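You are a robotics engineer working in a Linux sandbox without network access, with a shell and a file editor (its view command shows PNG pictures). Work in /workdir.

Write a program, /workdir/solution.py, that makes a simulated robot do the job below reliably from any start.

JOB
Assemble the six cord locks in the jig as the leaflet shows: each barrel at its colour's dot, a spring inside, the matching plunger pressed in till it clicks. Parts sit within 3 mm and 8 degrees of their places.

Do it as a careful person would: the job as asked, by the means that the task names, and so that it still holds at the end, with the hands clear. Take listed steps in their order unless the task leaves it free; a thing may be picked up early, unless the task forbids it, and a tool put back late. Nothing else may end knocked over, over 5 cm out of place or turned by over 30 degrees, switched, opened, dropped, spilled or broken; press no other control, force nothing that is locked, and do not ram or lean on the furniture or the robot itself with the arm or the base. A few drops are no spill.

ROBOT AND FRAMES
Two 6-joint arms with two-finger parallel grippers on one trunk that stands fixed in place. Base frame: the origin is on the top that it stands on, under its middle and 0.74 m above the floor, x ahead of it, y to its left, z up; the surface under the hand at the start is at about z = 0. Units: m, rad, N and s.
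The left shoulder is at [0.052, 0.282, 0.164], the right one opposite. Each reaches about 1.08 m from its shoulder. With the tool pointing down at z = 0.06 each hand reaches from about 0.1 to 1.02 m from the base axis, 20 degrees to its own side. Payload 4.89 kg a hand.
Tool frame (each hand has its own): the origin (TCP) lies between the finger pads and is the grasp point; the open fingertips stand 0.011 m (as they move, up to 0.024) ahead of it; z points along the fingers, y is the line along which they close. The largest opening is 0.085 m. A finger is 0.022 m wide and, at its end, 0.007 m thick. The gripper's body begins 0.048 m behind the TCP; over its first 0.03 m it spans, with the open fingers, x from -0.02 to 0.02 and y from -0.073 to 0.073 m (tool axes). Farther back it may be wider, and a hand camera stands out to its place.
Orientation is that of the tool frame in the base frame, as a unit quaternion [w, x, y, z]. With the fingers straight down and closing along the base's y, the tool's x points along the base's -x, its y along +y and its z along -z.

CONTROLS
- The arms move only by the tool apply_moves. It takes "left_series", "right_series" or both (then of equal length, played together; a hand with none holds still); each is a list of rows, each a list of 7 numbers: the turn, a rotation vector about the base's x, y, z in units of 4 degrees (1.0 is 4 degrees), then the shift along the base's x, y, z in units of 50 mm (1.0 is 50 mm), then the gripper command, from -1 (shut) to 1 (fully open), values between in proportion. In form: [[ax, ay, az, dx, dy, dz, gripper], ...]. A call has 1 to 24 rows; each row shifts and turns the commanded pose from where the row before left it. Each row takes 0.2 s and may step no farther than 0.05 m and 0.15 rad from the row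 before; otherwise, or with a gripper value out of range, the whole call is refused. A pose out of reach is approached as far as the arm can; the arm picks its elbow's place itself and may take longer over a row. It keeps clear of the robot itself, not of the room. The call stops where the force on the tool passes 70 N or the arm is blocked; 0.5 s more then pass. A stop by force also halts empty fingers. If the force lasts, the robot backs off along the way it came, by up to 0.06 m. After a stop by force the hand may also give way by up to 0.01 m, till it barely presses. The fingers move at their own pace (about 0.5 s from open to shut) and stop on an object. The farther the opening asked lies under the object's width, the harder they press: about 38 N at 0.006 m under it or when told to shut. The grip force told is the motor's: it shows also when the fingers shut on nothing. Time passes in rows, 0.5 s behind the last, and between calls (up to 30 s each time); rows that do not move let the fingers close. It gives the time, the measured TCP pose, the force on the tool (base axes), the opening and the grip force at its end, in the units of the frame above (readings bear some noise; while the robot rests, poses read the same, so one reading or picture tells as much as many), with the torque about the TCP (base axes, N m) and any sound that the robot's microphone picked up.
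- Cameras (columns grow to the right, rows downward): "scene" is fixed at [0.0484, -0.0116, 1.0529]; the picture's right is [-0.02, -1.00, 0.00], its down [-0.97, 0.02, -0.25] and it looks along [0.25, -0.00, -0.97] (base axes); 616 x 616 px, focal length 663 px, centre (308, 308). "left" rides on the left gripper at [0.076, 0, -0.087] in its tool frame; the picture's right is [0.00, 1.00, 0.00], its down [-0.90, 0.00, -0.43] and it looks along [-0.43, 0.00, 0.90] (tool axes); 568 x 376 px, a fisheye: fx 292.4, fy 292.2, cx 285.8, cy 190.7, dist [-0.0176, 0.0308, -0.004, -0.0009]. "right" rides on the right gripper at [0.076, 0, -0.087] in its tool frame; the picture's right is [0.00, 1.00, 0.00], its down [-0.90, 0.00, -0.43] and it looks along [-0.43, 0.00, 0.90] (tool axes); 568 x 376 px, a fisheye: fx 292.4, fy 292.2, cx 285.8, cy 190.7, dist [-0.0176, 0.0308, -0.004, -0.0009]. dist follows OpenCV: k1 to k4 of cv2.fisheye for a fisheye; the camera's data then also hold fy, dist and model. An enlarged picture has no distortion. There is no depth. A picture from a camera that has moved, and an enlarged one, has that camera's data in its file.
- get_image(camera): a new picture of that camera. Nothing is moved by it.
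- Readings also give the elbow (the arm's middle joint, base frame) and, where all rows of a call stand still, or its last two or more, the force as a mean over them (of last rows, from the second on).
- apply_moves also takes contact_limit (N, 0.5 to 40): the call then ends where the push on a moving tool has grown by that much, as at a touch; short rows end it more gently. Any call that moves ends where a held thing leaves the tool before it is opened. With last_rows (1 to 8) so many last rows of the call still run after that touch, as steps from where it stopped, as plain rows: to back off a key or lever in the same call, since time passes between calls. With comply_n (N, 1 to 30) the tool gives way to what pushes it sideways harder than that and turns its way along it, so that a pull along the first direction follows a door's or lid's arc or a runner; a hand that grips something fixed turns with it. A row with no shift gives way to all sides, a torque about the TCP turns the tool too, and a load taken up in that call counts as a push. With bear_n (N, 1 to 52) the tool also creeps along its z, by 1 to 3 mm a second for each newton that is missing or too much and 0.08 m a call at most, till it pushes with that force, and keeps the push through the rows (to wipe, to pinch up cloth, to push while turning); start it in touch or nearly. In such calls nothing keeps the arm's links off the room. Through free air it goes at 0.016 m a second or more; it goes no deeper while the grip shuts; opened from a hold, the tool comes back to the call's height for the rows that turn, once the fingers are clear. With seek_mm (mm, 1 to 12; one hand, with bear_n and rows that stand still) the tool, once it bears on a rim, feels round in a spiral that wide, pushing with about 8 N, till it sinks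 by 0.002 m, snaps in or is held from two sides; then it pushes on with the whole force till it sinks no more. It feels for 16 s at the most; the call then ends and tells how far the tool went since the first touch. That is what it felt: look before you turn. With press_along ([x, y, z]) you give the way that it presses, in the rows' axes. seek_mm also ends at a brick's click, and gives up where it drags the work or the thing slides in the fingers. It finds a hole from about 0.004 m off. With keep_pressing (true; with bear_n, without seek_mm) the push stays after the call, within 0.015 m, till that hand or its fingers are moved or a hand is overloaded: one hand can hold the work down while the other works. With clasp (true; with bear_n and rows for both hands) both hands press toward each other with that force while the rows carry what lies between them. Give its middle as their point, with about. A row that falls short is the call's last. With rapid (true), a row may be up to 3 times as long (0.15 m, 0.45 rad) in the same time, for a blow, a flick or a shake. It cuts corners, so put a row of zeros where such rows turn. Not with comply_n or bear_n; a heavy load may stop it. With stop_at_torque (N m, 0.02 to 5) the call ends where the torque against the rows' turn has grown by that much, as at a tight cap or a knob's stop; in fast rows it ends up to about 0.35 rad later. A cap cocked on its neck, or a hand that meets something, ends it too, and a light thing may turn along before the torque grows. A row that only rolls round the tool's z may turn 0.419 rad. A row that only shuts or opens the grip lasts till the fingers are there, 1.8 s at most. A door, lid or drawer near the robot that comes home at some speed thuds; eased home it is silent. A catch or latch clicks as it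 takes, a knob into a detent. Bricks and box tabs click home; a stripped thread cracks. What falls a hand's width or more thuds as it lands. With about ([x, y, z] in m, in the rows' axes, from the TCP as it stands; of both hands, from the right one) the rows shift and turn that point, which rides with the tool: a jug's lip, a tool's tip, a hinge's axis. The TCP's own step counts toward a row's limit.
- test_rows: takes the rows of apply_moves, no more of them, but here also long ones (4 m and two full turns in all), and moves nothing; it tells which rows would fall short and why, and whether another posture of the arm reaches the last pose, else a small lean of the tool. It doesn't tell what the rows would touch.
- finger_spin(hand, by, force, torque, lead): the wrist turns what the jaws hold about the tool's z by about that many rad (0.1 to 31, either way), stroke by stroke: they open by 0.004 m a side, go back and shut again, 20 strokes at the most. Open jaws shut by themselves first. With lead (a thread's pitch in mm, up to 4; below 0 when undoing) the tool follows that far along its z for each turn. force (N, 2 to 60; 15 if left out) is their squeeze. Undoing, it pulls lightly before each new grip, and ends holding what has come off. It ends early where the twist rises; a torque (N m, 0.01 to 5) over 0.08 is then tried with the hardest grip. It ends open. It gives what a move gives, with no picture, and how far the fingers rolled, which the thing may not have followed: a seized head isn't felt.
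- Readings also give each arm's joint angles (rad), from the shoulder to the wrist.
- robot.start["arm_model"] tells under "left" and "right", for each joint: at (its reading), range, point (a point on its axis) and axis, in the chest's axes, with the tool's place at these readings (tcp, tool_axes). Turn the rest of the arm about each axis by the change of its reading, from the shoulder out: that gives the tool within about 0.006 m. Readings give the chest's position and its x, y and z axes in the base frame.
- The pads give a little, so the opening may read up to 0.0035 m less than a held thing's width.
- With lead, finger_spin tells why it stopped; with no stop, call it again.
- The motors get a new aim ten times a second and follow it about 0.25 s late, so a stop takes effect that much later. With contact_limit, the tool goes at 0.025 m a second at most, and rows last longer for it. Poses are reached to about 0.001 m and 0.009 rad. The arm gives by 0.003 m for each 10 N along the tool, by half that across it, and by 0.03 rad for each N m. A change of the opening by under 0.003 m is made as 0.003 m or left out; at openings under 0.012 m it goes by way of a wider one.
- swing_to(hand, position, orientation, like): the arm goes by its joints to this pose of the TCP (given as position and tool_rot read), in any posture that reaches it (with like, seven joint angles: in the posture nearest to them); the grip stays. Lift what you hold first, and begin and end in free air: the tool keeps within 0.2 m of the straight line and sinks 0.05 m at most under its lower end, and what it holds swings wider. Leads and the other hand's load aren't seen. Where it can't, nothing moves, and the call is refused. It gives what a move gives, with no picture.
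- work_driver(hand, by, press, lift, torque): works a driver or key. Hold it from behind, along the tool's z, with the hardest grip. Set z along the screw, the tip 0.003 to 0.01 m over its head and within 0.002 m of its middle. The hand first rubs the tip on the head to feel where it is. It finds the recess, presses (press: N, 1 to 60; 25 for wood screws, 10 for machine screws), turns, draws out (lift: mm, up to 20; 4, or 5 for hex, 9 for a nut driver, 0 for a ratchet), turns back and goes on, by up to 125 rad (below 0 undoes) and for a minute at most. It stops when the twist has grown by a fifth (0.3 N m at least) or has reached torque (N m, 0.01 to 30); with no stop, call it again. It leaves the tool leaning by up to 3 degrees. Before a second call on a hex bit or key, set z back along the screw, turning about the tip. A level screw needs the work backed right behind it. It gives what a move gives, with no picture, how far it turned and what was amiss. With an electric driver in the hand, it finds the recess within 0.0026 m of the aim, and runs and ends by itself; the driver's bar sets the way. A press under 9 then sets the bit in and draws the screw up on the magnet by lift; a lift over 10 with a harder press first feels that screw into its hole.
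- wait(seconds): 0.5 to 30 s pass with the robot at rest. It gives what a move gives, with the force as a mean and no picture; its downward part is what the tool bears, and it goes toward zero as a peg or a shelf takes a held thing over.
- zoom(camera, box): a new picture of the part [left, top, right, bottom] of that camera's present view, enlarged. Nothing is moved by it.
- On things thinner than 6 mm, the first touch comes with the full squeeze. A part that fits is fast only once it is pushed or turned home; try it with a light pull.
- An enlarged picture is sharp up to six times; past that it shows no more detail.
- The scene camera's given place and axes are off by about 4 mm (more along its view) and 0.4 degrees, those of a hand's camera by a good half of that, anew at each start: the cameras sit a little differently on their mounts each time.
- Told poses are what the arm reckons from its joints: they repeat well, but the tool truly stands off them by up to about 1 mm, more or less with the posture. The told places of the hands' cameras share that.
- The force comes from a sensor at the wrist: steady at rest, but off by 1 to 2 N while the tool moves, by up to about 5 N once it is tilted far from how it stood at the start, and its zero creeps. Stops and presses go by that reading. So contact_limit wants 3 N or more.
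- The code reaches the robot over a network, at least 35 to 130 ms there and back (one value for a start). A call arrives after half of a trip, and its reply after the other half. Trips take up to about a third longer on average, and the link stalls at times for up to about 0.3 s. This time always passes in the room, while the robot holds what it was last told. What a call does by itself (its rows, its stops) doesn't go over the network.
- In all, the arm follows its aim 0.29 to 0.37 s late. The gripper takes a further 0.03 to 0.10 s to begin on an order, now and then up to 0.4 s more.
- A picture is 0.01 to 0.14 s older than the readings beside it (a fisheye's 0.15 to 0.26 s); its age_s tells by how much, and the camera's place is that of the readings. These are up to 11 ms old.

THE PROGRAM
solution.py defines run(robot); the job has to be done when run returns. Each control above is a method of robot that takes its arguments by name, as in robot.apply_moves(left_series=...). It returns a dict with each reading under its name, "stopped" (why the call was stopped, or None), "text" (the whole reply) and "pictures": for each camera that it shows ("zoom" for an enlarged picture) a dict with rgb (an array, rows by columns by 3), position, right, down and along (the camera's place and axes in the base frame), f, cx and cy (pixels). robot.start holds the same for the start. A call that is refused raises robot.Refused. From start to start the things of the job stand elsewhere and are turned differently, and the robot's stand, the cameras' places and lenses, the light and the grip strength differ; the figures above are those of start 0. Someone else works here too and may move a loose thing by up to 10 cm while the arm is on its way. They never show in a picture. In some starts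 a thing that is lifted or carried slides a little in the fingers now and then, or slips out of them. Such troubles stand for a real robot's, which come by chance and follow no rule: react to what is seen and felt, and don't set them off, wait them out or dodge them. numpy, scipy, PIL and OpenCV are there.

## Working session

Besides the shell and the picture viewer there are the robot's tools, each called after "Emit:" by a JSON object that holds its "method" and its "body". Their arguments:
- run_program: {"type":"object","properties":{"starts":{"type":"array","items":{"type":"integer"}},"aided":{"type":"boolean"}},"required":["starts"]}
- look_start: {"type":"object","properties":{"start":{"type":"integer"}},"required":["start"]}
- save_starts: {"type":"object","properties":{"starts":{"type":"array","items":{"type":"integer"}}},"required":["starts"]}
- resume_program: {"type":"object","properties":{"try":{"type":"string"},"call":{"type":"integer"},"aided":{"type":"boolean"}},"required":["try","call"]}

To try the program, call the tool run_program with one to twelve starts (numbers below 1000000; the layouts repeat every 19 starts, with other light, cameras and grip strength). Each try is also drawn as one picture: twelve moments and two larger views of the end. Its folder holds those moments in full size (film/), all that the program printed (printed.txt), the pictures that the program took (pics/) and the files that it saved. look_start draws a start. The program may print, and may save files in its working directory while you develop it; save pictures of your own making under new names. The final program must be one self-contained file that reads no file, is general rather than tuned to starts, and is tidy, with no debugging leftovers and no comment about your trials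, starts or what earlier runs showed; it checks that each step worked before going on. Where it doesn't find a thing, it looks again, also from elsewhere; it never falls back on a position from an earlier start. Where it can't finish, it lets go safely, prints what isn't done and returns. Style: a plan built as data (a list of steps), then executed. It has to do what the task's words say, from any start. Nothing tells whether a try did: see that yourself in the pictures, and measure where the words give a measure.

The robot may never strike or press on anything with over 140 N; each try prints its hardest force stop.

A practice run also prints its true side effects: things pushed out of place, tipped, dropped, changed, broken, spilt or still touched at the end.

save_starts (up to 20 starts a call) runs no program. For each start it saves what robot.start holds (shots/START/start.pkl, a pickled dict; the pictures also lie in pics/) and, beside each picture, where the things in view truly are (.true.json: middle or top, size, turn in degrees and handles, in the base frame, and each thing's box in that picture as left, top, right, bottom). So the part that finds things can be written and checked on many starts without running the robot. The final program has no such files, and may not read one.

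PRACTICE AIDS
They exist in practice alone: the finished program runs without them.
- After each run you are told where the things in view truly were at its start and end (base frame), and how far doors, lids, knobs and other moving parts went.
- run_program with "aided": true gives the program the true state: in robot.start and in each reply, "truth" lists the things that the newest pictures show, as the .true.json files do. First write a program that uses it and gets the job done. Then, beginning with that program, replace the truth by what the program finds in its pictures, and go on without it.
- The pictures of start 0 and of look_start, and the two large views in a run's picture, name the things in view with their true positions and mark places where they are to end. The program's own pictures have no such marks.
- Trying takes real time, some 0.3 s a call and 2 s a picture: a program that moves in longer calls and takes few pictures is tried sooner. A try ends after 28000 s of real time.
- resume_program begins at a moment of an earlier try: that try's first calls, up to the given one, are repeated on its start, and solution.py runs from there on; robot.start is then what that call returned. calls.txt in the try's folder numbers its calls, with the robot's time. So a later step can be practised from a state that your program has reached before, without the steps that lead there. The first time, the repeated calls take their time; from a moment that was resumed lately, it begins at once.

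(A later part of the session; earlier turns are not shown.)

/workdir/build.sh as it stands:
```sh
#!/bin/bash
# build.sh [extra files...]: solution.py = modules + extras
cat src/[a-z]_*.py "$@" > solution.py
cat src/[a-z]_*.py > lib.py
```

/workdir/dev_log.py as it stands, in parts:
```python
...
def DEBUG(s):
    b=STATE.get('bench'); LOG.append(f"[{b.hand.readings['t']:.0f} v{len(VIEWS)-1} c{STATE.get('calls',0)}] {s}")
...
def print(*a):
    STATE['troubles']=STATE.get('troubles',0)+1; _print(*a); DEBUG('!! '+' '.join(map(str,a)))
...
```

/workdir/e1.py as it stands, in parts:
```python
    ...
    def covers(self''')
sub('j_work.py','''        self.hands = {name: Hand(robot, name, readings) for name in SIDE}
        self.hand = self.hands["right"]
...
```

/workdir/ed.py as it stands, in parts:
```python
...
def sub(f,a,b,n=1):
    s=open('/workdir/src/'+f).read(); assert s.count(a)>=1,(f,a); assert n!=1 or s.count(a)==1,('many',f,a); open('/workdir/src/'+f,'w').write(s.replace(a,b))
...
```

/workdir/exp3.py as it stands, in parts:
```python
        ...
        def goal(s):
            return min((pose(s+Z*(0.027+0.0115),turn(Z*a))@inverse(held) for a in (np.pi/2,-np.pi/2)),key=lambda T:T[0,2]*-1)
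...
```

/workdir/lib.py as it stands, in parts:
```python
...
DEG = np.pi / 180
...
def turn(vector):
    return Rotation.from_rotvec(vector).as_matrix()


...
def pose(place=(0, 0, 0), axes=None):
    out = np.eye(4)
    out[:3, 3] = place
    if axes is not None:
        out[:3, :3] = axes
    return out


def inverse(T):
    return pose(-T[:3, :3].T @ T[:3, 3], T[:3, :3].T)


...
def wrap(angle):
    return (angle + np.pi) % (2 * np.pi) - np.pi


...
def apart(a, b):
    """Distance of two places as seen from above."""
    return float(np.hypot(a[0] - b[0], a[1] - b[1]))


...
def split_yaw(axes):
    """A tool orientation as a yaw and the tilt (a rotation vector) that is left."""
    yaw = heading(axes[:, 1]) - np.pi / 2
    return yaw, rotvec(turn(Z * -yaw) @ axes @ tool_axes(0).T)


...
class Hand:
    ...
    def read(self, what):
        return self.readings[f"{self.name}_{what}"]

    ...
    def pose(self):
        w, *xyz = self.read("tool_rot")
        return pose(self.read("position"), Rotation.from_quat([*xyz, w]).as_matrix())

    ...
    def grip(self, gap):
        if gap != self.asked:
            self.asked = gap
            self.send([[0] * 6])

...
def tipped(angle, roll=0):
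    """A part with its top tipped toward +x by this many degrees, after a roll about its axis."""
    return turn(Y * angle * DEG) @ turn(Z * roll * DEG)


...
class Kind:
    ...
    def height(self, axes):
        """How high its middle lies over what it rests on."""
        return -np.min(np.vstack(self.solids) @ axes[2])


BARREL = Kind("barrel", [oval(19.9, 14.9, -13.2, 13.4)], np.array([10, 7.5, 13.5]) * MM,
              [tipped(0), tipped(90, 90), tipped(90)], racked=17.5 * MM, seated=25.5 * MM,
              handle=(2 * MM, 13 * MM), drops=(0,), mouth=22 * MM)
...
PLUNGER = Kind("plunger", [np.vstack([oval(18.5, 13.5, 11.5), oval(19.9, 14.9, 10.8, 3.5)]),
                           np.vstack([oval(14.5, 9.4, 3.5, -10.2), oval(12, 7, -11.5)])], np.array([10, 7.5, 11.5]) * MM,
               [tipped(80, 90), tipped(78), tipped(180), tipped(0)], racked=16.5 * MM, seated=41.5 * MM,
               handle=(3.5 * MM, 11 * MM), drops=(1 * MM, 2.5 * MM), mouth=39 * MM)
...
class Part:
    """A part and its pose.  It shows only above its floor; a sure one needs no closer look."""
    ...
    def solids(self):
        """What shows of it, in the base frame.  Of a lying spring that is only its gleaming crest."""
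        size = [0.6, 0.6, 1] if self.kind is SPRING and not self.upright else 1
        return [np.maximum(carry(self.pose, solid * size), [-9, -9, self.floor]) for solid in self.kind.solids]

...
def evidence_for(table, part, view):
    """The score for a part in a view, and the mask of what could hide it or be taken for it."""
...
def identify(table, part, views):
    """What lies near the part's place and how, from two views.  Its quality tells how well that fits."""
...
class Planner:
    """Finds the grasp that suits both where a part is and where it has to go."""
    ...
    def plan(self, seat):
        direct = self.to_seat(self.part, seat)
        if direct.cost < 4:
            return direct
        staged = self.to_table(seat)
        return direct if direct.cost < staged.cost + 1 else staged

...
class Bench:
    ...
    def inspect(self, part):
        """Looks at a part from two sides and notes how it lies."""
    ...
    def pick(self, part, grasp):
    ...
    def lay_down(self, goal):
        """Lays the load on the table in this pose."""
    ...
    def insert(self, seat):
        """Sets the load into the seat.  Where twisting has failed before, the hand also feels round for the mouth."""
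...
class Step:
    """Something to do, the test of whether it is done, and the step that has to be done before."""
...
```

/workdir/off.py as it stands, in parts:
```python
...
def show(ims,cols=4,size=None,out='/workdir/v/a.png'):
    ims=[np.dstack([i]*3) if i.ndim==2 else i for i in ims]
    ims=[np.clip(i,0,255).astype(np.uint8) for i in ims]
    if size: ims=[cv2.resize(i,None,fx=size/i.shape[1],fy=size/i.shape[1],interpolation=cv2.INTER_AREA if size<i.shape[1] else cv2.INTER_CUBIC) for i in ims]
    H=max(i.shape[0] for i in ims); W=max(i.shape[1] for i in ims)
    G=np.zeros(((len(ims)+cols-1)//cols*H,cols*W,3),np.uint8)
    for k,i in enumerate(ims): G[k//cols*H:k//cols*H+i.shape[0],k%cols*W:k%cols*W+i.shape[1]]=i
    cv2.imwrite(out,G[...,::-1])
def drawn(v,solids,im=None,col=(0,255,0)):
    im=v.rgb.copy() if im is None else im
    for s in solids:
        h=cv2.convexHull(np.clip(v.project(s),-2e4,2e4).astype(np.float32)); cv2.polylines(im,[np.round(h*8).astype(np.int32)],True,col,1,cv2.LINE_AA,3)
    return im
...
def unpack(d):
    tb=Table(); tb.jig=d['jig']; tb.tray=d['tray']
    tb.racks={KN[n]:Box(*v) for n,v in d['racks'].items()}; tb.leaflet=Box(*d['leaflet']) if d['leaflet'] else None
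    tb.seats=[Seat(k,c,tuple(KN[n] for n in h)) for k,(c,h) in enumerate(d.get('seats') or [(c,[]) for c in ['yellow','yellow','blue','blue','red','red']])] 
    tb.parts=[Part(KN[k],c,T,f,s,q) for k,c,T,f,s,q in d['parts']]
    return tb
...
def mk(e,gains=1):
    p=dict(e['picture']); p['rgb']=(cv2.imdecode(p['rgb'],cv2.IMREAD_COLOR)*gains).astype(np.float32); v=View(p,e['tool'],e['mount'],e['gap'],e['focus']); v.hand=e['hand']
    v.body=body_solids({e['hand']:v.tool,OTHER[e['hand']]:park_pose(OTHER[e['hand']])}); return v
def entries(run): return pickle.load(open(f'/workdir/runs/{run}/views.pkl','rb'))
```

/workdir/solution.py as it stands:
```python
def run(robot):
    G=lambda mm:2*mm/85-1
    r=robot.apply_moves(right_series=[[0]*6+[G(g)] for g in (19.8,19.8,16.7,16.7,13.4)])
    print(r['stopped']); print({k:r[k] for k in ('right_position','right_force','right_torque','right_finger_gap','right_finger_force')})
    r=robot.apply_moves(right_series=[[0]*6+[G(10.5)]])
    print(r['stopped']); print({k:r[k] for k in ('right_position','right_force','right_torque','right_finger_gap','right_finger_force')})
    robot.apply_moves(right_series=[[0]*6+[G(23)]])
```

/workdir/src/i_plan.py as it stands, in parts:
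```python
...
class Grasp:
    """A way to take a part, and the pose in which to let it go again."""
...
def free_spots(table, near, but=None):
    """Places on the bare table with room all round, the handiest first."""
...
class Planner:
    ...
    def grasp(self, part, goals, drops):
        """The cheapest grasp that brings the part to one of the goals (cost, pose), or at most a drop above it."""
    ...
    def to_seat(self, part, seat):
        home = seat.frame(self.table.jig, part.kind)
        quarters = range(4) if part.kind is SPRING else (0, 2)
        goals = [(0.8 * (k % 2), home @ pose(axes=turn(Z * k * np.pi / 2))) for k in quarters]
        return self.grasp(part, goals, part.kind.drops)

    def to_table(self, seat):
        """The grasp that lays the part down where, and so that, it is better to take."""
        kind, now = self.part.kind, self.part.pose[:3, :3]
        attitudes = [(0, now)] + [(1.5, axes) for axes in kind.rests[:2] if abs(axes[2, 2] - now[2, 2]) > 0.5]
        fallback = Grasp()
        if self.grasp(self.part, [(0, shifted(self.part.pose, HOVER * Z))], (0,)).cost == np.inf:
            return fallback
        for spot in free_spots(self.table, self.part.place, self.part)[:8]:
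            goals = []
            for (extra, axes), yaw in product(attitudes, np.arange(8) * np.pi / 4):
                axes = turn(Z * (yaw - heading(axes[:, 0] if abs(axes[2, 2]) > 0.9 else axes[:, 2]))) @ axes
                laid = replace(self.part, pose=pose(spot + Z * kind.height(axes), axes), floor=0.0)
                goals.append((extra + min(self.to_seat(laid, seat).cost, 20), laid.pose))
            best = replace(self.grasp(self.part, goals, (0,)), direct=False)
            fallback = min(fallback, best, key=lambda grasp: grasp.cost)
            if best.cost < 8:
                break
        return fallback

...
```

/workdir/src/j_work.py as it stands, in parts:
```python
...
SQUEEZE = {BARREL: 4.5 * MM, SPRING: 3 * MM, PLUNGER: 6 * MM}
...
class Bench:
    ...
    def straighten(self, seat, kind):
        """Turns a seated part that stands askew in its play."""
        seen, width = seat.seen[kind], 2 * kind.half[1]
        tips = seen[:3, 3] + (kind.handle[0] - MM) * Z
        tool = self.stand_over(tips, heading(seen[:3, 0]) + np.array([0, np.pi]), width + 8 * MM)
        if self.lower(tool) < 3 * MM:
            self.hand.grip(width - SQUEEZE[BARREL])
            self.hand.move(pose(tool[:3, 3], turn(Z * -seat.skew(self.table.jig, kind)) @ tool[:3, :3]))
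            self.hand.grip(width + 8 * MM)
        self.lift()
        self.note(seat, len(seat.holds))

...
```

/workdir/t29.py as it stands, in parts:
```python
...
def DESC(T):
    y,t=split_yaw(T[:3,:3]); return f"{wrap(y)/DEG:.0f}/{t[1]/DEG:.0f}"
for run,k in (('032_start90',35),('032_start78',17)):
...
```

```bash
cd /workdir && cat off.py && cat ed.py && ./build.sh dev_log.py
```

```text
import os; os.environ['OMP_NUM_THREADS']='1'; os.environ['OPENBLAS_NUM_THREADS']='1'
import glob,pickle,json,time,sys
exec(compile(''.join(open(f).read() for f in sorted(glob.glob('/workdir/src/[a-z]_*.py'))),'lib.py','exec'))
open('/workdir/lib.py','w').write(''.join(open(f).read() for f in sorted(glob.glob('/workdir/src/[a-z]_*.py'))))
np.set_printoptions(precision=3,suppress=True,linewidth=160)
SURVEYS={int(d.split('start')[1])%19:d for d in sorted(glob.glob('/workdir/runs/008_*')+glob.glob('/workdir/runs/009_*')+glob.glob('/workdir/runs/010_*'))}
def load(d,mounts=None):
    out=[]
    for e in pickle.load(open(d+'/views.pkl','rb')):
        p=dict(e['picture']); p['rgb']=cv2.imdecode(p['rgb'],cv2.IMREAD_COLOR).astype(np.float32)
        v=View(p,e['tool'],mounts[e['hand']] if mounts else e['mount'],e['gap'],e.get('focus')); v.hand=e['hand']; v.t=e['t']; v.tag=e.get('tag'); v.body=body_solids({v.hand:v.tool,OTHER[v.hand]:park_pose(OTHER[v.hand])}); out.append(v)
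    return out
def remount(v,mount):
    w=View(v.picture,v.tool,mount,v.gap,v.focus); w.hand=v.hand; w.t=v.t; w.tag=v.tag; w.body=v.body; return w
def truth(i):
    seen={}
    for c in ['scene','left','right']:
        for t in json.load(open(f'/workdir/shots/{i}/pics/000_{c}.true.json'))['things']:
            seen[(t['name'],tuple(t['centre']))]=t
    return list(seen.values())
def show(ims,cols=4,size=None,out='/workdir/v/a.png'):
    ims=[np.dstack([i]*3) if i.ndim==2 else i for i in ims]
    ims=[np.clip(i,0,255).astype(np.uint8) for i in ims]
    if size: ims=[cv2.resize(i,None,fx=size/i.shape[1],fy=size/i.shape[1],interpolation=cv2.INTER_AREA if size<i.shape[1] else cv2.INTER_CUBIC) for i in ims]
    H=max(i.shape[0] for i in ims); W=max(i.shape[1] for i in ims)
    G=np.zeros(((len(ims)+cols-1)//cols*H,cols*W,3),np.uint8)
    for k,i in enumerate(ims): G[k//cols*H:k//cols*H+i.shape[0],k%cols*W:k%cols*W+i.shape[1]]=i
    cv2.imwrite(out,G[...,::-1])
def drawn(v,solids,im=None,col=(0,255,0)):
    im=v.rgb.copy() if im is None else im
    for s in solids:
        h=cv2.convexHull(np.clip(v.project(s),-2e4,2e4).astype(np.float32)); cv2.polylines(im,[np.round(h*8).astype(np.int32)],True,col,1,cv2.LINE_AA,3)
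    return im
def label(im,s,at=(4,14),col=(255,0,255)):
    cv2.putText(im,str(s),(int(at[0]),int(at[1])),0,0.45,col,1,cv2.LINE_AA); return im
def load_cal(d):
    V=load(d); M={}
    for v in V:
        if v.warp is None and v.picture['f']<520 and v.gap>0.08: M[v.hand]=measure_mount(v)[0]
    return [remount(v,M[v.hand]) for v in V]
def old_views(tag,run='runs/006_start15'):
    out=[]
    for e in pickle.load(open(run+'/log.pkl','rb')):
        if e['tag']==tag:
            p=e['pic']; h=e['cam']
            told=Rotation.from_matrix(np.c_[p["right"],p["down"],p["along"]]).as_matrix()
            off={'right':(-4.2,-2.0,4.4),'left':(0.8,1.8,1.3)}[h]; rot={'right':(0.0045,-0.001,0.0017),'left':(0,0,0)}[h]
            m=pose(CAMERA_MOUNT[:3,3]+np.array(off)*MM,CAMERA_MOUNT[:3,:3]@turn(rot))
            out.append(View(p,pose(e['read'][h+'_position'],told@CAMERA_MOUNT[:3,:3].T),m,e['read'][h+'_finger_gap']))
    return out
def ortho(v,T,z,ext,res=0.25*MM):
    xs=np.arange(ext[0],ext[1],res); ys=np.arange(ext[2],ext[3],res)
    P=carry(T,np.stack([*np.meshgrid(xs,ys,indexing='ij'),np.full((len(xs),len(ys)),z)],-1))
    return v.sample(v.rgb,v.project(P))
def surveyed(i):
    A=load_cal(SURVEYS[i]); V=[v for v in A if v.warp is None and v.picture['f']>700]
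    tb=Table(); tb.find_leaflet([v for v in A if v.warp is not None]); tb.jig=tb.find_jig(V); tb.find_racks(V); tb.find_tray(V)
    for v in V: tb.notice(v)
    return tb,A,V
def merged_truth(i):
    out=[]
    for t in truth(i):
        if not any(np.linalg.norm(np.subtract(t['centre'],o['centre']))<0.003 for o in out): out.append(t)
    return out
KINDS={k.name:k for k in (BARREL,SPRING,PLUNGER)}
def stored(i):
    d=pickle.load(open('/workdir/tables.pkl','rb'))[i]; tb=Table(); tb.jig=d['jig']; tb.tray=d['tray']
    tb.racks={KINDS[n]:Box(*v) for n,v in d['racks'].items()}; tb.leaflet=Box(*d['leaflet'])
    tb.seats=[Seat(k,c) for k,c in enumerate(['yellow','yellow','blue','blue','red','red'])]
    tb.parts=[Part(KINDS[k],c,T,f,s,q) for k,c,T,f,s,q in d['parts']]
    return tb
def plan_view(tb,res=1.6*MM):
    im=np.full((int(0.75/res),int(1.2/res),3),235,np.uint8)
    px=lambda p:np.round(np.c_[(0.6-p[:,1])/res,(0.68-p[:,0])/res]).astype(np.int32)
    def poly(p,c): cv2.fillConvexPoly(im,cv2.convexHull(px(p)),c)
    for b in [tb.leaflet]: poly(b.corners(),(255,255,255))
    for b in tb.racks.values(): poly(b.corners(),(200,160,110))
    for b in tb.tray_boxes()[:1]+tb.jig_boxes()[:2]: poly(b.corners(),(160,160,170))
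    for b in tb.rings(): poly(b.corners(),(60,60,60))
    for n in SIDE: cv2.circle(im,tuple(px(arm_base(n)[None])[0]),int(0.075/res),(120,170,220),-1)
    cv2.circle(im,tuple(px(np.zeros((1,3)))[0]),int(0.05/res),(70,70,70),-1)
    for p in tb.parts:
        for s in p.solids(): poly(s,{'red':(220,0,0),'blue':(0,0,220),'yellow':(220,190,0),'steel':(0,150,0)}[p.colour])
    return im
KINDS=(BARREL,SPRING,PLUNGER); KN={k.name:k for k in KINDS}
def DEBUG(s): print(s)
def unpack(d):
    tb=Table(); tb.jig=d['jig']; tb.tray=d['tray']
    tb.racks={KN[n]:Box(*v) for n,v in d['racks'].items()}; tb.leaflet=Box(*d['leaflet']) if d['leaflet'] else None
    tb.seats=[Seat(k,c,tuple(KN[n] for n in h)) for k,(c,h) in enumerate(d.get('seats') or [(c,[]) for c in ['yellow','yellow','blue','blue','red','red']])] 
    tb.parts=[Part(KN[k],c,T,f,s,q) for k,c,T,f,s,q in d['parts']]
    return tb
def stored(i): return unpack(pickle.load(open('/workdir/tables.pkl','rb'))[i])
def loadrun(d):
    d=d if d.startswith('/') or d.startswith('runs') else sorted(glob.glob(f'/workdir/runs/*_start{d}'))[-1]
    V=load(d)
    for v,e in zip(V,pickle.load(open(d+'/views.pkl','rb'))): v.table=unpack(e['table']); v.truth=e['truth']; v.load=e['load']
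    return V

def mk(e,gains=1):
    p=dict(e['picture']); p['rgb']=(cv2.imdecode(p['rgb'],cv2.IMREAD_COLOR)*gains).astype(np.float32); v=View(p,e['tool'],e['mount'],e['gap'],e['focus']); v.hand=e['hand']
    v.body=body_solids({e['hand']:v.tool,OTHER[e['hand']]:park_pose(OTHER[e['hand']])}); return v
def entries(run): return pickle.load(open(f'/workdir/runs/{run}/views.pkl','rb'))
import re
def sub(f,a,b,n=1):
    s=open('/workdir/src/'+f).read(); assert s.count(a)>=1,(f,a); assert n!=1 or s.count(a)==1,('many',f,a); open('/workdir/src/'+f,'w').write(s.replace(a,b))
def put(f,name,new):
    """replace def name (function or method) by new text"""
    s=open('/workdir/src/'+f).read()
    m=re.search(r'^( *)def '+name+r'\(.*?(?=\n+(?:\1(?:def |@|class |[A-Z#])| {0,0}[^\s])|\n*\Z)',s,re.S|re.M); assert m,name
    open('/workdir/src/'+f,'w').write(s[:m.start()]+new.strip('\n')+s[m.end():])
```

```bash
cd /workdir && cat > t30.py <<'E'
exec(open('off.py').read())
def DESC(T):
    y,t=split_yaw(T[:3,:3]); return f"{wrap(y)/DEG:.0f}/{t[1]/DEG:.0f}"
E=entries('038_start95')
tb=unpack(E[79]['table'])
tb.parts=[p for p in tb.parts if not (p.colour=='blue' and apart(p.place,(0.165,0.12))<0.02)]
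seat=tb.seats[3]
for kind,axes0,place in [(BARREL,tipped(180),(0.165,0.12)),(BARREL,turn(Z*1.)@tipped(180),(0.35,0.28)),(PLUNGER,turn(Z*.5)@tipped(180),(0.2,0.12)),(BARREL,turn(Z*2.)@tipped(90),(0.2,0.12))]:
    part=Part(kind,'blue',pose((*place,kind.height(axes0)),axes0),0.0,True,1.0)
    print('--',kind.name,place)
    for it in range(4):
        tb.parts.append(part); t0=time.time()
        g=Planner(tb,part,'left',[]).plan(seat); tb.parts.remove(part)
        if g.cost==np.inf: print('inf'); break
        print(f'{g.hand} c{g.cost:.1f} {DESC(g.tool)}>{DESC(g.goal@inverse(g.held))} w{g.width*1000:.0f} direct {g.direct} to {g.goal[:3,3]} axis {g.goal[:3,2]} {time.time()-t0:.0f}s')
        if g.direct: break
        part=replace(part,pose=g.goal)
E
python3 t30.py
```

```text
-- barrel (0.165, 0.12)
left c20.9 -180/0>-90/0 w15 direct False to [ 0.17  -0.04   0.013] axis [ 0.  0. -1.] 9s
left c20.7 -90/0>-45/-0 w15 direct False to [ 0.43  -0.22   0.013] axis [-0.  0. -1.] 10s
right c21.0 -45/0>0/-0 w15 direct False to [ 0.47  -0.28   0.013] axis [-0. -0. -1.] 18s
right c20.9 0/0>0/-0 w15 direct False to [ 0.47  -0.28   0.013] axis [-0.  0. -1.] 19s
-- barrel (0.35, 0.28)
left c20.9 -123/0>-45/-0 w15 direct False to [0.17  0.12  0.013] axis [-0.  0. -1.] 11s
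left c20.6 -45/0>-45/-0 w15 direct False to [0.17  0.12  0.013] axis [-0.  0. -1.] 10s
left c20.6 -45/0>-45/-0 w15 direct False to [0.17  0.12  0.013] axis [-0.  0. -1.] 10s
left c20.6 -45/0>-45/-0 w15 direct False to [0.17  0.12  0.013] axis [-0.  0. -1.] 10s
-- plunger (0.2, 0.12)
left c21.1 -151/0>-90/0 w15 direct False to [ 0.17  -0.04   0.011] axis [ 0.  0. -1.] 13s
left c21.0 -90/0>-45/-0 w15 direct False to [ 0.43  -0.22   0.011] axis [-0.  0. -1.] 11s
right c21.3 -45/0>0/0 w15 direct False to [ 0.47  -0.28   0.011] axis [-0. -0. -1.] 15s
right c21.2 0/0>0/-0 w15 direct False to [ 0.47  -0.28   0.011] axis [-0. -0. -1.] 14s
-- barrel (0.2, 0.12)
left c3.3 -65/0>-135/-0 w15 direct False to [0.17 0.12 0.01] axis [0.707 0.707 0.   ] 1s
left c2.6 45/45>-90/-45 w15 direct True to [ 0.346 -0.008  0.025] axis [-0.  0.  1.] 0s
```

```bash
cd /workdir && python3 - <<'E'
from ed import *
sub('i_plan.py',"goals.append((extra + min(self.to_seat(laid, seat).cost, 20), laid.pose))","goals.append((extra + min(self.to_seat(laid, seat).cost, 20 - 8 * min(0, axes[2, 2])), laid.pose))")
sub('j_work.py',"""            self.hand.grip(width - SQUEEZE[BARREL])
""","""            # A seated part cannot give way to the first pad that meets it, so the jaws close in small steps.
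            for spare in (4.7 * MM, 1.4 * MM, -2 * MM):
                self.hand.grip(width + spare)
""")
E
python3 t30.py
```

```text
-- barrel (0.165, 0.12)
left c28.9 -180/0>-90/0 w15 direct False to [ 0.17  -0.04   0.013] axis [ 0.  0. -1.] 8s
left c28.7 -90/0>-45/-0 w15 direct False to [ 0.43  -0.22   0.013] axis [-0.  0. -1.] 10s
right c29.0 -45/0>0/-0 w15 direct False to [ 0.47  -0.28   0.013] axis [-0. -0. -1.] 17s
right c28.9 0/0>0/-0 w15 direct False to [ 0.47  -0.28   0.013] axis [-0.  0. -1.] 18s
-- barrel (0.35, 0.28)
left c28.9 -123/0>-45/-0 w15 direct False to [0.17  0.12  0.013] axis [-0.  0. -1.] 11s
left c28.6 -45/0>-45/-0 w15 direct False to [0.17  0.12  0.013] axis [-0.  0. -1.] 9s
left c28.6 -45/0>-45/-0 w15 direct False to [0.17  0.12  0.013] axis [-0.  0. -1.] 9s
left c28.6 -45/0>-45/-0 w15 direct False to [0.17  0.12  0.013] axis [-0.  0. -1.] 10s
-- plunger (0.2, 0.12)
left c29.1 -151/0>-90/0 w15 direct False to [ 0.17  -0.04   0.011] axis [ 0.  0. -1.] 12s
left c29.0 -90/0>-45/-0 w15 direct False to [ 0.43  -0.22   0.011] axis [-0.  0. -1.] 11s
right c29.3 -45/0>0/0 w15 direct False to [ 0.47  -0.28   0.011] axis [-0. -0. -1.] 15s
right c29.2 0/0>0/-0 w15 direct False to [ 0.47  -0.28   0.011] axis [-0. -0. -1.] 14s
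-- barrel (0.2, 0.12)
left c3.3 -65/0>-135/-0 w15 direct False to [0.17 0.12 0.01] axis [0.707 0.707 0.   ] 1s
left c2.6 45/45>-90/-45 w15 direct True to [ 0.346 -0.008  0.025] axis [-0.  0.  1.] 0s
```

```bash
cd /workdir && python3 - <<'E'
from ed import *
sub('i_plan.py',"20 - 8 * min(0, axes[2, 2])","20")
sub('i_plan.py',"""if abs(axes[2, 2] - now[2, 2]) > 0.5]
""","""if abs(axes[2, 2] - now[2, 2]) > 0.5]
        if now[2, 2] < -0.9:
            # A part that stands on its head is tipped so far that it settles on its side.
            attitudes = [(0, tipped(120, roll)) for roll in (0, 90)]
""")
E
python3 t30.py 2>&1 | cut -c1-150
cat > dev_flip.py <<'E'
_make_plan=make_plan
def make_plan(bench):
    plan=_make_plan(bench); tb=bench.table
    def flip():
        STATE['flipped']=True
        for kind in (PLUNGER,BARREL):
            part=min([p for p in tb.parts if p.kind is kind and (kind is BARREL or not p.upright)],key=lambda p:(p.colour!='yellow',-p.place[2]//0.01,apart(p.place,(0.25,0))))
            part=bench.inspect(part)
            for it in range(5):
                z=part.pose[2,2]
                if z<-0.9: break
                pl=Planner(tb,part,bench.hand.name,[]); best=Grasp()
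                atts=[tipped(90,90),tipped(90)] if z>0.9 else [tipped(158),tipped(158,90),tipped(150),tipped(150,90)]
                for A in (atts,[part.pose[:3,:3]]):
                    for spot in free_spots(tb,part.place,part)[:4]:
                        goals=[(0 if A is atts else k%3*.5,pose(spot+Z*kind.height(a),turn(Z*(k*np.pi/4+it))@a)) for a in A for k in range(8)]
                        best=min(best,pl.grasp(part,goals,(0,)),key=lambda g:g.cost)
                    if best.cost<np.inf: break
                DEBUG(f'FLIP {part} z {z:.2f} c{best.cost:.1f}')
                if best.cost==np.inf: break
                bench.pick(part,best); bench.lay_down(best.goal); part=bench.inspect(tb.parts[-1])
            DEBUG(f'FLIPPED {part} {part.pose[2,2]:.2f}')
    plan.insert(2,Step('flip',flip,lambda:STATE.get('flipped')))
    return plan
E
./build.sh dev_log.py dev_flip.py
```

```text
-- barrel (0.165, 0.12)
left c21.7 0/30>0/-30 w15 direct False to [0.39  0.18  0.015] axis [ 0.866  0.    -0.5  ] 6s
left c20.3 0/0>0/0 w15 direct False to [0.45  0.3   0.015] axis [ 0.866  0.    -0.5  ] 5s
left c20.3 0/0>0/0 w15 direct False to [0.45  0.3   0.015] axis [ 0.866  0.    -0.5  ] 5s
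left c20.3 0/0>0/0 w15 direct False to [0.45  0.3   0.015] axis [ 0.866  0.    -0.5  ] 5s
-- barrel (0.35, 0.28)
left c21.7 57/30>0/-30 w15 direct False to [0.49  0.3   0.015] axis [ 0.866  0.    -0.5  ] 4s
left c20.9 0/0>0/0 w15 direct False to [0.37  0.3   0.015] axis [ 0.866  0.    -0.5  ] 4s
left c20.3 0/0>0/0 w15 direct False to [0.37  0.3   0.015] axis [ 0.866  0.    -0.5  ] 5s
left c20.3 0/0>0/0 w15 direct False to [0.37  0.3   0.015] axis [ 0.866  0.    -0.5  ] 5s
-- plunger (0.2, 0.12)
left c6.2 29/30>0/-30 w15 direct False to [0.17  0.12  0.014] axis [ 0.866  0.    -0.5  ] 1s
left c4.0 0/60>-90/-60 w15 direct True to [ 0.346 -0.008  0.042] axis [-0.  0.  1.] 1s
-- barrel (0.2, 0.12)
left c3.3 -65/0>-135/-0 w15 direct False to [0.17 0.12 0.01] axis [0.707 0.707 0.   ] 1s
left c2.6 45/45>-90/-45 w15 direct True to [ 0.346 -0.008  0.025] axis [-0.  0.  1.] 0s
```

Emit:
{"method": "run_program", "body": {"starts": [114,115,118,120], "aided": true}}

```text
start 114: the program ran to its end; ended at 1231 s after 831 calls; force stops 0; side effects: none; picture: runs/043_start114/film.png
truly, at the start (base frame, m): red barrel middle [0.256, 0.249, 0.018], turned -50.0 degrees; red barrel middle [0.194, 0.263, 0.018], turned -72.0 degrees; small spring middle [0.127, 0.002, 0.008], turned 114.0 degrees; blue barrel middle [0.242, 0.187, 0.018], turned -55.0 degrees; small spring middle [0.127, -0.085, 0.008], turned 10.0 degrees; blue barrel middle [0.232, 0.287, 0.018], turned -38.0 degrees; small spring middle [0.129, -0.116, 0.008], turned 62.0 degrees; yellow barrel middle [0.218, 0.225, 0.018], turned -64.0 degrees; small spring middle [0.149, -0.192, 0.008], turned -96.0 degrees; yellow barrel middle [0.28, 0.211, 0.018], turned -47.0 degrees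; small spring middle [0.252, -0.215, 0.008], turned -161.0 degrees; red plunger middle [0.234, -0.277, 0.007], turned 139.0 degrees; red plunger middle [0.527, -0.317, 0.007], turned 27.0 degrees; blue plunger middle [0.312, -0.275, 0.017], turned -90.0 degrees; blue plunger middle [0.357, -0.32, 0.017], turned -90.0 degrees; yellow plunger middle [0.243, -0.333, 0.007], turned 93.0 degrees
truly, at the end (base frame, m): red barrel middle [0.345, 0.038, 0.026], turned -87.0 degrees; red barrel middle [0.345, 0.083, 0.026], turned -93.0 degrees; blue barrel middle [0.345, -0.007, 0.026], turned 90.0 degrees; blue barrel middle [0.345, -0.052, 0.026], turned 89.0 degrees; yellow barrel middle [0.345, -0.097, 0.026], turned 91.0 degrees; yellow barrel middle [0.345, -0.143, 0.026], turned 87.0 degrees; red plunger middle [0.345, 0.038, 0.042], turned 90.0 degrees; red plunger middle [0.345, 0.083, 0.042], turned -93.0 degrees; blue plunger middle [0.345, -0.052, 0.042], turned -90.0 degrees; blue plunger middle [0.345, -0.007, 0.042], turned -92.0 degrees; yellow plunger middle [0.345, -0.097, 0.042], turned 88.0 degrees; yellow plunger middle [0.345, -0.143, 0.042], turned -93.0 degrees
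set the barrel in seat 4: it is not in the fingers
All six cord locks are assembled.

start 115: the program ran to its end; ended at 1090 s after 737 calls; force stops 0; side effects: none; picture: runs/043_start115/film.png
truly, at the start (base frame, m): red barrel middle [0.23, 0.21, 0.018], turned -103.0 degrees; small spring middle [0.233, 0.035, 0.008], turned 88.0 degrees; red barrel middle [0.204, 0.268, 0.018], turned -125.0 degrees; blue barrel middle [0.172, 0.184, 0.018], turned -108.0 degrees; small spring middle [0.237, -0.031, 0.008], turned 109.0 degrees; blue barrel middle [0.246, 0.252, 0.018], turned -91.0 degrees; small spring middle [0.242, 0.067, 0.008], turned 47.0 degrees; yellow barrel middle [0.188, 0.226, 0.018], turned -117.0 degrees; yellow barrel middle [0.214, 0.168, 0.018], turned -100.0 degrees; red plunger middle [0.181, -0.276, 0.017], turned -105.0 degrees; red plunger middle [0.319, -0.506, 0.007], turned 137.0 degrees; blue plunger middle [0.193, -0.233, 0.017], turned -105.0 degrees; blue plunger middle [0.36, -0.222, 0.007], turned -58.0 degrees; yellow plunger middle [0.17, -0.32, 0.017], turned -105.0 degrees; yellow plunger middle [0.503, -0.24, 0.007], turned -16.0 degrees; leaflet middle [0.528, 0.07, 0.133], turned -93.0 degrees
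truly, at the end (base frame, m): red barrel middle [0.295, 0.083, 0.026], turned 90.0 degrees; red barrel middle [0.295, 0.038, 0.026], turned 90.0 degrees; blue barrel middle [0.295, -0.008, 0.026], turned 89.0 degrees; blue barrel middle [0.295, -0.052, 0.026], turned 90.0 degrees; yellow barrel middle [0.295, -0.142, 0.026], turned 90.0 degrees; yellow barrel middle [0.295, -0.097, 0.026], turned 90.0 degrees; red plunger middle [0.295, 0.038, 0.042], turned -91.0 degrees; red plunger middle [0.295, 0.083, 0.042], turned 90.0 degrees; blue plunger middle [0.295, -0.052, 0.042], turned -90.0 degrees; blue plunger middle [0.295, -0.008, 0.042], turned -92.0 degrees; yellow plunger middle [0.295, -0.142, 0.042], turned -90.0 degrees; yellow plunger middle [0.295, -0.097, 0.042], turned -90.0 degrees
set the barrel in seat 2: no yellow barrel is to be found
All six cord locks are assembled.

start 118: the program ran to its end; ended at 1172 s after 795 calls; force stops 0; side effects: none; picture: runs/043_start118/film.png
truly, at the start (base frame, m): red barrel middle [0.318, 0.35, 0.018], turned -70.0 degrees; small spring middle [0.178, 0.148, 0.008], turned 68.0 degrees; red barrel middle [0.264, 0.385, 0.018], turned -92.0 degrees; small spring middle [0.193, 0.066, 0.008], turned -178.0 degrees; blue barrel middle [0.283, 0.297, 0.018], turned -75.0 degrees; small spring middle [0.153, 0.073, 0.008], turned -117.0 degrees; blue barrel middle [0.308, 0.394, 0.018], turned -58.0 degrees; small spring middle [0.169, -0.008, 0.008], turned 81.0 degrees; yellow barrel middle [0.273, 0.341, 0.018], turned -84.0 degrees; small spring middle [0.297, 0.03, 0.008], turned 2.0 degrees; yellow barrel middle [0.327, 0.306, 0.018], turned -67.0 degrees; small spring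 middle [0.197, -0.001, 0.008], turned 176.0 degrees; red plunger middle [0.213, -0.11, 0.007], turned -105.0 degrees; red plunger middle [0.393, -0.297, 0.007], turned -46.0 degrees; blue plunger middle [0.312, -0.175, 0.017], turned -90.0 degrees; blue plunger middle [0.357, -0.22, 0.017], turned -90.0 degrees
truly, at the end (base frame, m): red barrel middle [0.345, 0.183, 0.026], turned -92.0 degrees; red barrel middle [0.345, 0.137, 0.026], turned -93.0 degrees; blue barrel middle [0.345, 0.093, 0.026], turned -91.0 degrees; blue barrel middle [0.345, 0.048, 0.026], turned 89.0 degrees; yellow barrel middle [0.345, -0.042, 0.026], turned -86.0 degrees; yellow barrel middle [0.345, 0.003, 0.026], turned 91.0 degrees; red plunger middle [0.345, 0.137, 0.042], turned 90.0 degrees; red plunger middle [0.345, 0.183, 0.042], turned 90.0 degrees; blue plunger middle [0.345, 0.093, 0.042], turned -90.0 degrees; blue plunger middle [0.345, 0.048, 0.042], turned -89.0 degrees; yellow plunger middle [0.345, 0.003, 0.042], turned -89.0 degrees; yellow plunger middle [0.345, -0.042, 0.042], turned 92.0 degrees
All six cord locks are assembled.

start 120: the program ran to its end; ended at 1249 s after 887 calls; force stops 0; side effects: none; picture: runs/043_start120/film.png
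truly, at the start (base frame, m): red barrel middle [0.331, 0.316, 0.018], turned -88.0 degrees; red barrel middle [0.291, 0.366, 0.018], turned -110.0 degrees; small spring middle [0.189, 0.169, 0.008], turned -7.0 degrees; blue barrel middle [0.282, 0.277, 0.018], turned -93.0 degrees; small spring middle [0.142, 0.027, 0.008], turned -97.0 degrees; blue barrel middle [0.336, 0.361, 0.018], turned -76.0 degrees; small spring middle [0.132, -0.059, 0.008], turned 30.0 degrees; yellow barrel middle [0.286, 0.321, 0.018], turned -102.0 degrees; small spring middle [0.104, -0.033, 0.008], turned -137.0 degrees; yellow barrel middle [0.326, 0.272, 0.018], turned -85.0 degrees; small spring middle [0.093, -0.082, 0.008], turned 2.0 degrees; red plunger middle [0.094, -0.198, 0.007], turned 111.0 degrees; red plunger middle [0.448, -0.335, 0.007], turned -72.0 degrees; blue plunger middle [0.221, -0.17, 0.007], turned 152.0 degrees; blue plunger middle [0.307, -0.27, 0.017], turned -90.0 degrees; yellow plunger middle [0.164, -0.215, 0.007], turned -3.0 degrees
truly, at the end (base frame, m): red barrel middle [0.295, 0.088, 0.026], turned 90.0 degrees; red barrel middle [0.295, 0.132, 0.026], turned 90.0 degrees; blue barrel middle [0.295, -0.002, 0.026], turned 90.0 degrees; blue barrel middle [0.295, 0.043, 0.026], turned -93.0 degrees; yellow barrel middle [0.295, -0.092, 0.026], turned 93.0 degrees; yellow barrel middle [0.295, -0.047, 0.026], turned -93.0 degrees; red plunger middle [0.295, 0.088, 0.042], turned 91.0 degrees; red plunger middle [0.295, 0.132, 0.042], turned -91.0 degrees; blue plunger middle [0.295, 0.043, 0.042], turned 87.0 degrees; blue plunger middle [0.295, -0.002, 0.042], turned -90.0 degrees; yellow plunger middle [0.295, -0.047, 0.042], turned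 90.0 degrees; yellow plunger middle [0.295, -0.092, 0.042], turned -90.0 degrees
set the barrel in seat 2: no yellow barrel is to be found
All six cord locks are assembled.
```

```bash
cd /workdir; for s in 115 120; do echo == $s; grep -E "FLIP|inspect|hollow|STAGE|!!|survey|search|yellow .* for " runs/043_start$s/log.txt | sed -E 's/ +/ /g; s/\[ /[/g; s/ x \[[^]]*\]//; s/yellow /y/g' | cut -c1-125 | head -42; done; for s in 114 118; do grep -E "FLIPPED" runs/043_start$s/log.txt; done
```

```text
== 115
[54 v16 c48] survey 10 views 18 parts racks 2 tray True lacking {}
[68 v18 c55] inspect yplunger -> yplunger [503.5 -239.2 7.4] axis [-2.5 -9.5 1.7] q 0.93
[68 v18 c55] FLIP yplunger z 0.17 c0.4
[102 v21 c77] inspect yplunger -> yplunger [490.1 -359.5 7.2] axis [-9.5 2.5 1.7] q 0.94
[102 v21 c77] FLIP yplunger z 0.17 c2.0
[135 v24 c98] inspect yplunger -> yplunger [484. -356.9 11.8] axis [0. 0. -10.] q 0.96
[135 v24 c98] FLIPPED yplunger -1.00
[148 v26 c105] inspect ybarrel -> ybarrel [212.8 167.3 17.4] axis [0. 0. 10.] q 0.93
[153 v27 c108] hollow 40 201
[153 v27 c108] FLIP ybarrel z 1.00 c2.7
[187 v30 c129] inspect ybarrel -> ybarrel [130.4 101.6 9.6] axis [10. 0. -0.] q 0.95
[190 v31 c132] hollow 30 76
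[190 v31 c132] FLIP ybarrel z -0.00 c1.5
[233 v34 c155] inspect ybarrel -> yplunger [350.7 101.1 18.4] axis [3.7 -0.8 -9.2] q 0.82
[233 v34 c155] FLIPPED yplunger -0.92
[233 v34 c155] ybarrel for 0 at [187.8 224. 17.2] left c0.9 72/-10>-90/-10 
[278 v37 c180] !! set the barrel in seat 2: no ybarrel is to be found
[316 v47 c211] survey 10 views 17 parts racks 2 tray True lacking {}
[327 v49 c217] inspect yplunger -> ybarrel [347.7 99.4 13. ] axis [-0. -0. 10.] q 0.94
[331 v50 c220] hollow 168 175
[331 v50 c220] ybarrel for 1 at [347.7 99.4 13. ] left c6.8 4/-30>-90/30 STAGE
[366 v53 c241] inspect ybarrel -> ybarrel [370.3 87.2 9.8] axis [-0.1 10. 0. ] q 0.93
[378 v54 c245] hollow 23 121
[378 v54 c245] ybarrel for 1 at [370.3 87.2 9.8] left c2.7 91/45>-90/-45 
[722 v87 c483] yplunger for 0 at [172.1 -320.6 16.5] right c2.2 72/30>90/30 
[770 v92 c518] inspect yplunger -> yplunger [484.3 -355.1 11.6] axis [0. -0. -10.] q 0.96
[770 v92 c518] yplunger for 1 at [484.3 -355.1 11.6] right c8.0 -24/-45>90/15 STAGE
[807 v95 c540] inspect yplunger -> yplunger [488.1 -349.3 6.7] axis [1.3 -9.8 1.7] q 0.95
[807 v95 c540] yplunger for 1 at [488.1 -349.3 6.7] right c2.3 98/-40>-0/40 
[901 v103 c608] inspect blue plunger -> blue plunger [360.4 -220.8 7.1] axis [-8.2 -5.5 1.7] q 0.97
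[1023 v112 c688] inspect red plunger -> red plunger [319.3 -505.3 7. ] axis [6.7 7.2 1.7] q 0.97
[1090 v121 c737] !! All six cord locks are assembled.
== 120
[51 v16 c48] survey 10 views 18 parts racks 2 tray True lacking {}
[65 v18 c55] inspect yplunger -> yplunger [319.8 -160.8 7.1] axis [6.1 -7.7 1.8] q 0.96
[65 v18 c55] FLIP yplunger z 0.18 c2.1
[98 v21 c76] inspect yplunger -> yplunger [396.1 -364.9 11.5] axis [0. -0. -10.] q 0.97
[98 v21 c76] FLIPPED yplunger -1.00
[110 v23 c83] inspect ybarrel -> ybarrel [326.3 271.3 17.4] axis [-0. 0. 10.] q 0.94
[115 v24 c86] hollow 26 134
[115 v24 c86] FLIP ybarrel z 1.00 c2.9
[149 v27 c109] inspect ybarrel -> ybarrel [428.9 280.5 9.9] axis [7. 7.1 -0. ] q 0.97
[158 v28 c113] hollow 58 71
[158 v28 c113] FLIP ybarrel z 0.00 c1.6
[191 v31 c134] inspect ybarrel -> yplunger [490. 333.7 7.1] axis [-1.8 0.5 9.8] q 0.87
[191 v31 c134] FLIP yplunger z 0.98 c2.7
[223 v34 c155] inspect yplunger -> ybarrel [410.6 347.5 9.7] axis [3.8 9.2 0.2] q 0.99
[231 v35 c159] hollow 67 90
[231 v35 c159] FLIP ybarrel z -0.02 c1.5
[266 v38 c181] inspect ybarrel -> ybarrel [423.7 342. 9.9] axis [10. -0.6 0.1] q 0.97
[276 v39 c185] hollow 37 84
[276 v39 c185] FLIP ybarrel z 0.01 c1.6
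[310 v42 c207] inspect ybarrel -> yplunger [444.1 349.8 17.9] axis [-0.7 -1.4 -9.9] q 0.90
[310 v42 c207] FLIPPED yplunger -0.99
[310 v42 c207] ybarrel for 0 at [286.2 320.8 17.2] left c1.1 72/10>-90/10 
[359 v47 c237] inspect yplunger -> yplunger [164.2 -215.2 7. ] axis [-0.4 -9.8 1.7] q 0.86
[359 v47 c237] !! set the barrel in seat 2: no ybarrel is to be found
[396 v57 c268] survey 10 views 17 parts racks 2 tray True lacking {}
[407 v59 c274] inspect ybarrel -> ybarrel [446.1 351.7 13.3] axis [0. -0. 10.] q 0.98
[414 v60 c277] hollow 92 96
[414 v60 c277] ybarrel for 1 at [446.1 351.7 13.3] left c21.7 51/-30>45/30 STAGE
[450 v63 c298] inspect ybarrel -> ybarrel [448.4 359.7 9.9] axis [6.4 7.7 -0.2] q 0.96
[454 v64 c301] hollow 63 77
[454 v64 c301] ybarrel for 1 at [448.4 359.7 9.9] left c2.7 -130/45>-90/-44 
[773 v97 c547] inspect steel spring -> steel spring [141.3 26.4 8. ] axis [0. 0. 10.] q 0.85
[814 v102 c575] inspect yplunger -> yplunger [395.9 -365.1 11.6] axis [0. -0. -10.] q 0.97
[814 v102 c575] yplunger for 0 at [395.9 -365.1 11.6] left c9.4 144/45>-45/-15 STAGE
[870 v105 c600] inspect yplunger -> yplunger [379.6 -351.7 6.8] axis [6.7 -7.3 1.7] q 0.98
[870 v105 c600] yplunger for 0 at [379.6 -351.7 6.8] right c2.1 -48/40>0/-40 
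[936 v111 c652] inspect yplunger -> yplunger [164.1 -214.9 6.7] axis [-0.4 -9.8 1.7] q 0.96
[936 v111 c652] yplunger for 1 at [164.1 -214.9 6.7] right c3.2 -92/-10>-0/-10 STAGE
[971 v114 c675] inspect yplunger -> yplunger [149.5 -139.1 6.6] axis [9.8 0.1 1.7] q 0.97
[971 v114 c675] yplunger for 1 at [149.5 -139.1 6.6] right c2.1 1/40>0/-40 
[1069 v123 c752] inspect blue plunger -> blue plunger [220.8 -170.3 6.7] axis [4.4 8.8 1.7] q 0.95
[1119 v128 c790] inspect red plunger -> red plunger [94.1 -198.7 7.3] axis [9.2 3.5 1.7] q 0.97
[146 v24 c98] FLIPPED yellow plunger -1.00
[251 v35 c159] FLIPPED yellow barrel -1.00
[101 v21 c76] FLIPPED yellow plunger -1.00
[198 v32 c135] FLIPPED yellow barrel -1.00
```

```bash
cd /workdir && cat > t31.py <<'E'
exec(open('off.py').read())
ims=[]
for run,k in (('043_start115',34),('043_start120',31),('043_start120',42)):
    E=entries(run); tb=unpack(E[k]['table']); V=[mk(E[k-1]),mk(E[k])]
    part=min(tb.parts,key=lambda p:apart(p.place,V[0].focus))
    t=min([t for e in (E[k-1],E[k]) for t in e['truth']],key=lambda t:apart(t['centre'],part.place))
    print(run,k,'known',part.place*1000,'true',t['name'],np.array(t['centre'])*1000,t.get('tilt'))
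    f=identify(tb,part,V); print('  ',f,f.place*1000,f.pose[:3,2],round(f.quality,2))
    for v in V:
        sc,hid=evidence_for(tb,part,v)
        ims+= [drawn(v,f.solids()),np.dstack([sc*255,sc*255,hid*200.])]
show(ims,4,260)
E
python3 t31.py
```

```text
Traceback (most recent call last):
  File "/workdir/t31.py", line 6, in <module>
    t=min([t for e in (E[k-1],E[k]) for t in e['truth']],key=lambda t:apart(t['centre'],part.place))
ValueError: min() iterable argument is empty
```

View /workdir/v/a.png

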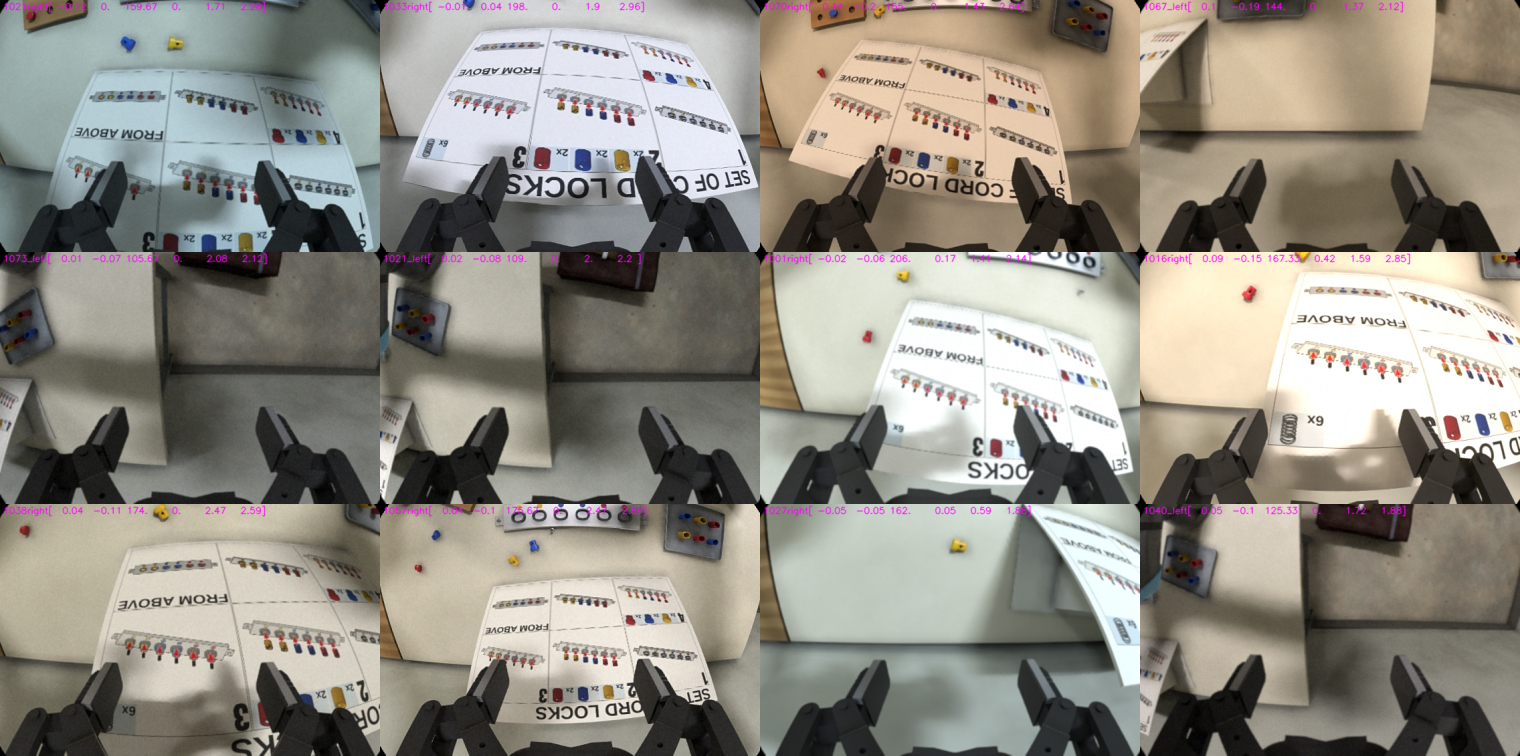

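```bash
cd /workdir && sed -i "/t=min(\[t for e/d; s/,'true',t\['name'\],np.array(t\['centre'\])\*1000,t.get('tilt'))/)/" t31.py && python3 t31.py
```

```text
043_start115 34 known [370.   100.    16.58]
   yellow plunger [351.101 100.882   6.502] [0.227 0.006 0.974] 0.82
043_start120 31 known [470.   340.    16.58]
   yellow plunger [489.941 333.641   6.458] [-0.2    0.088  0.976] 0.89
043_start120 42 known [430.   340.    16.58]
   yellow plunger [444.074 349.859  17.815] [-0.06  -0.136 -0.989] 0.9
```

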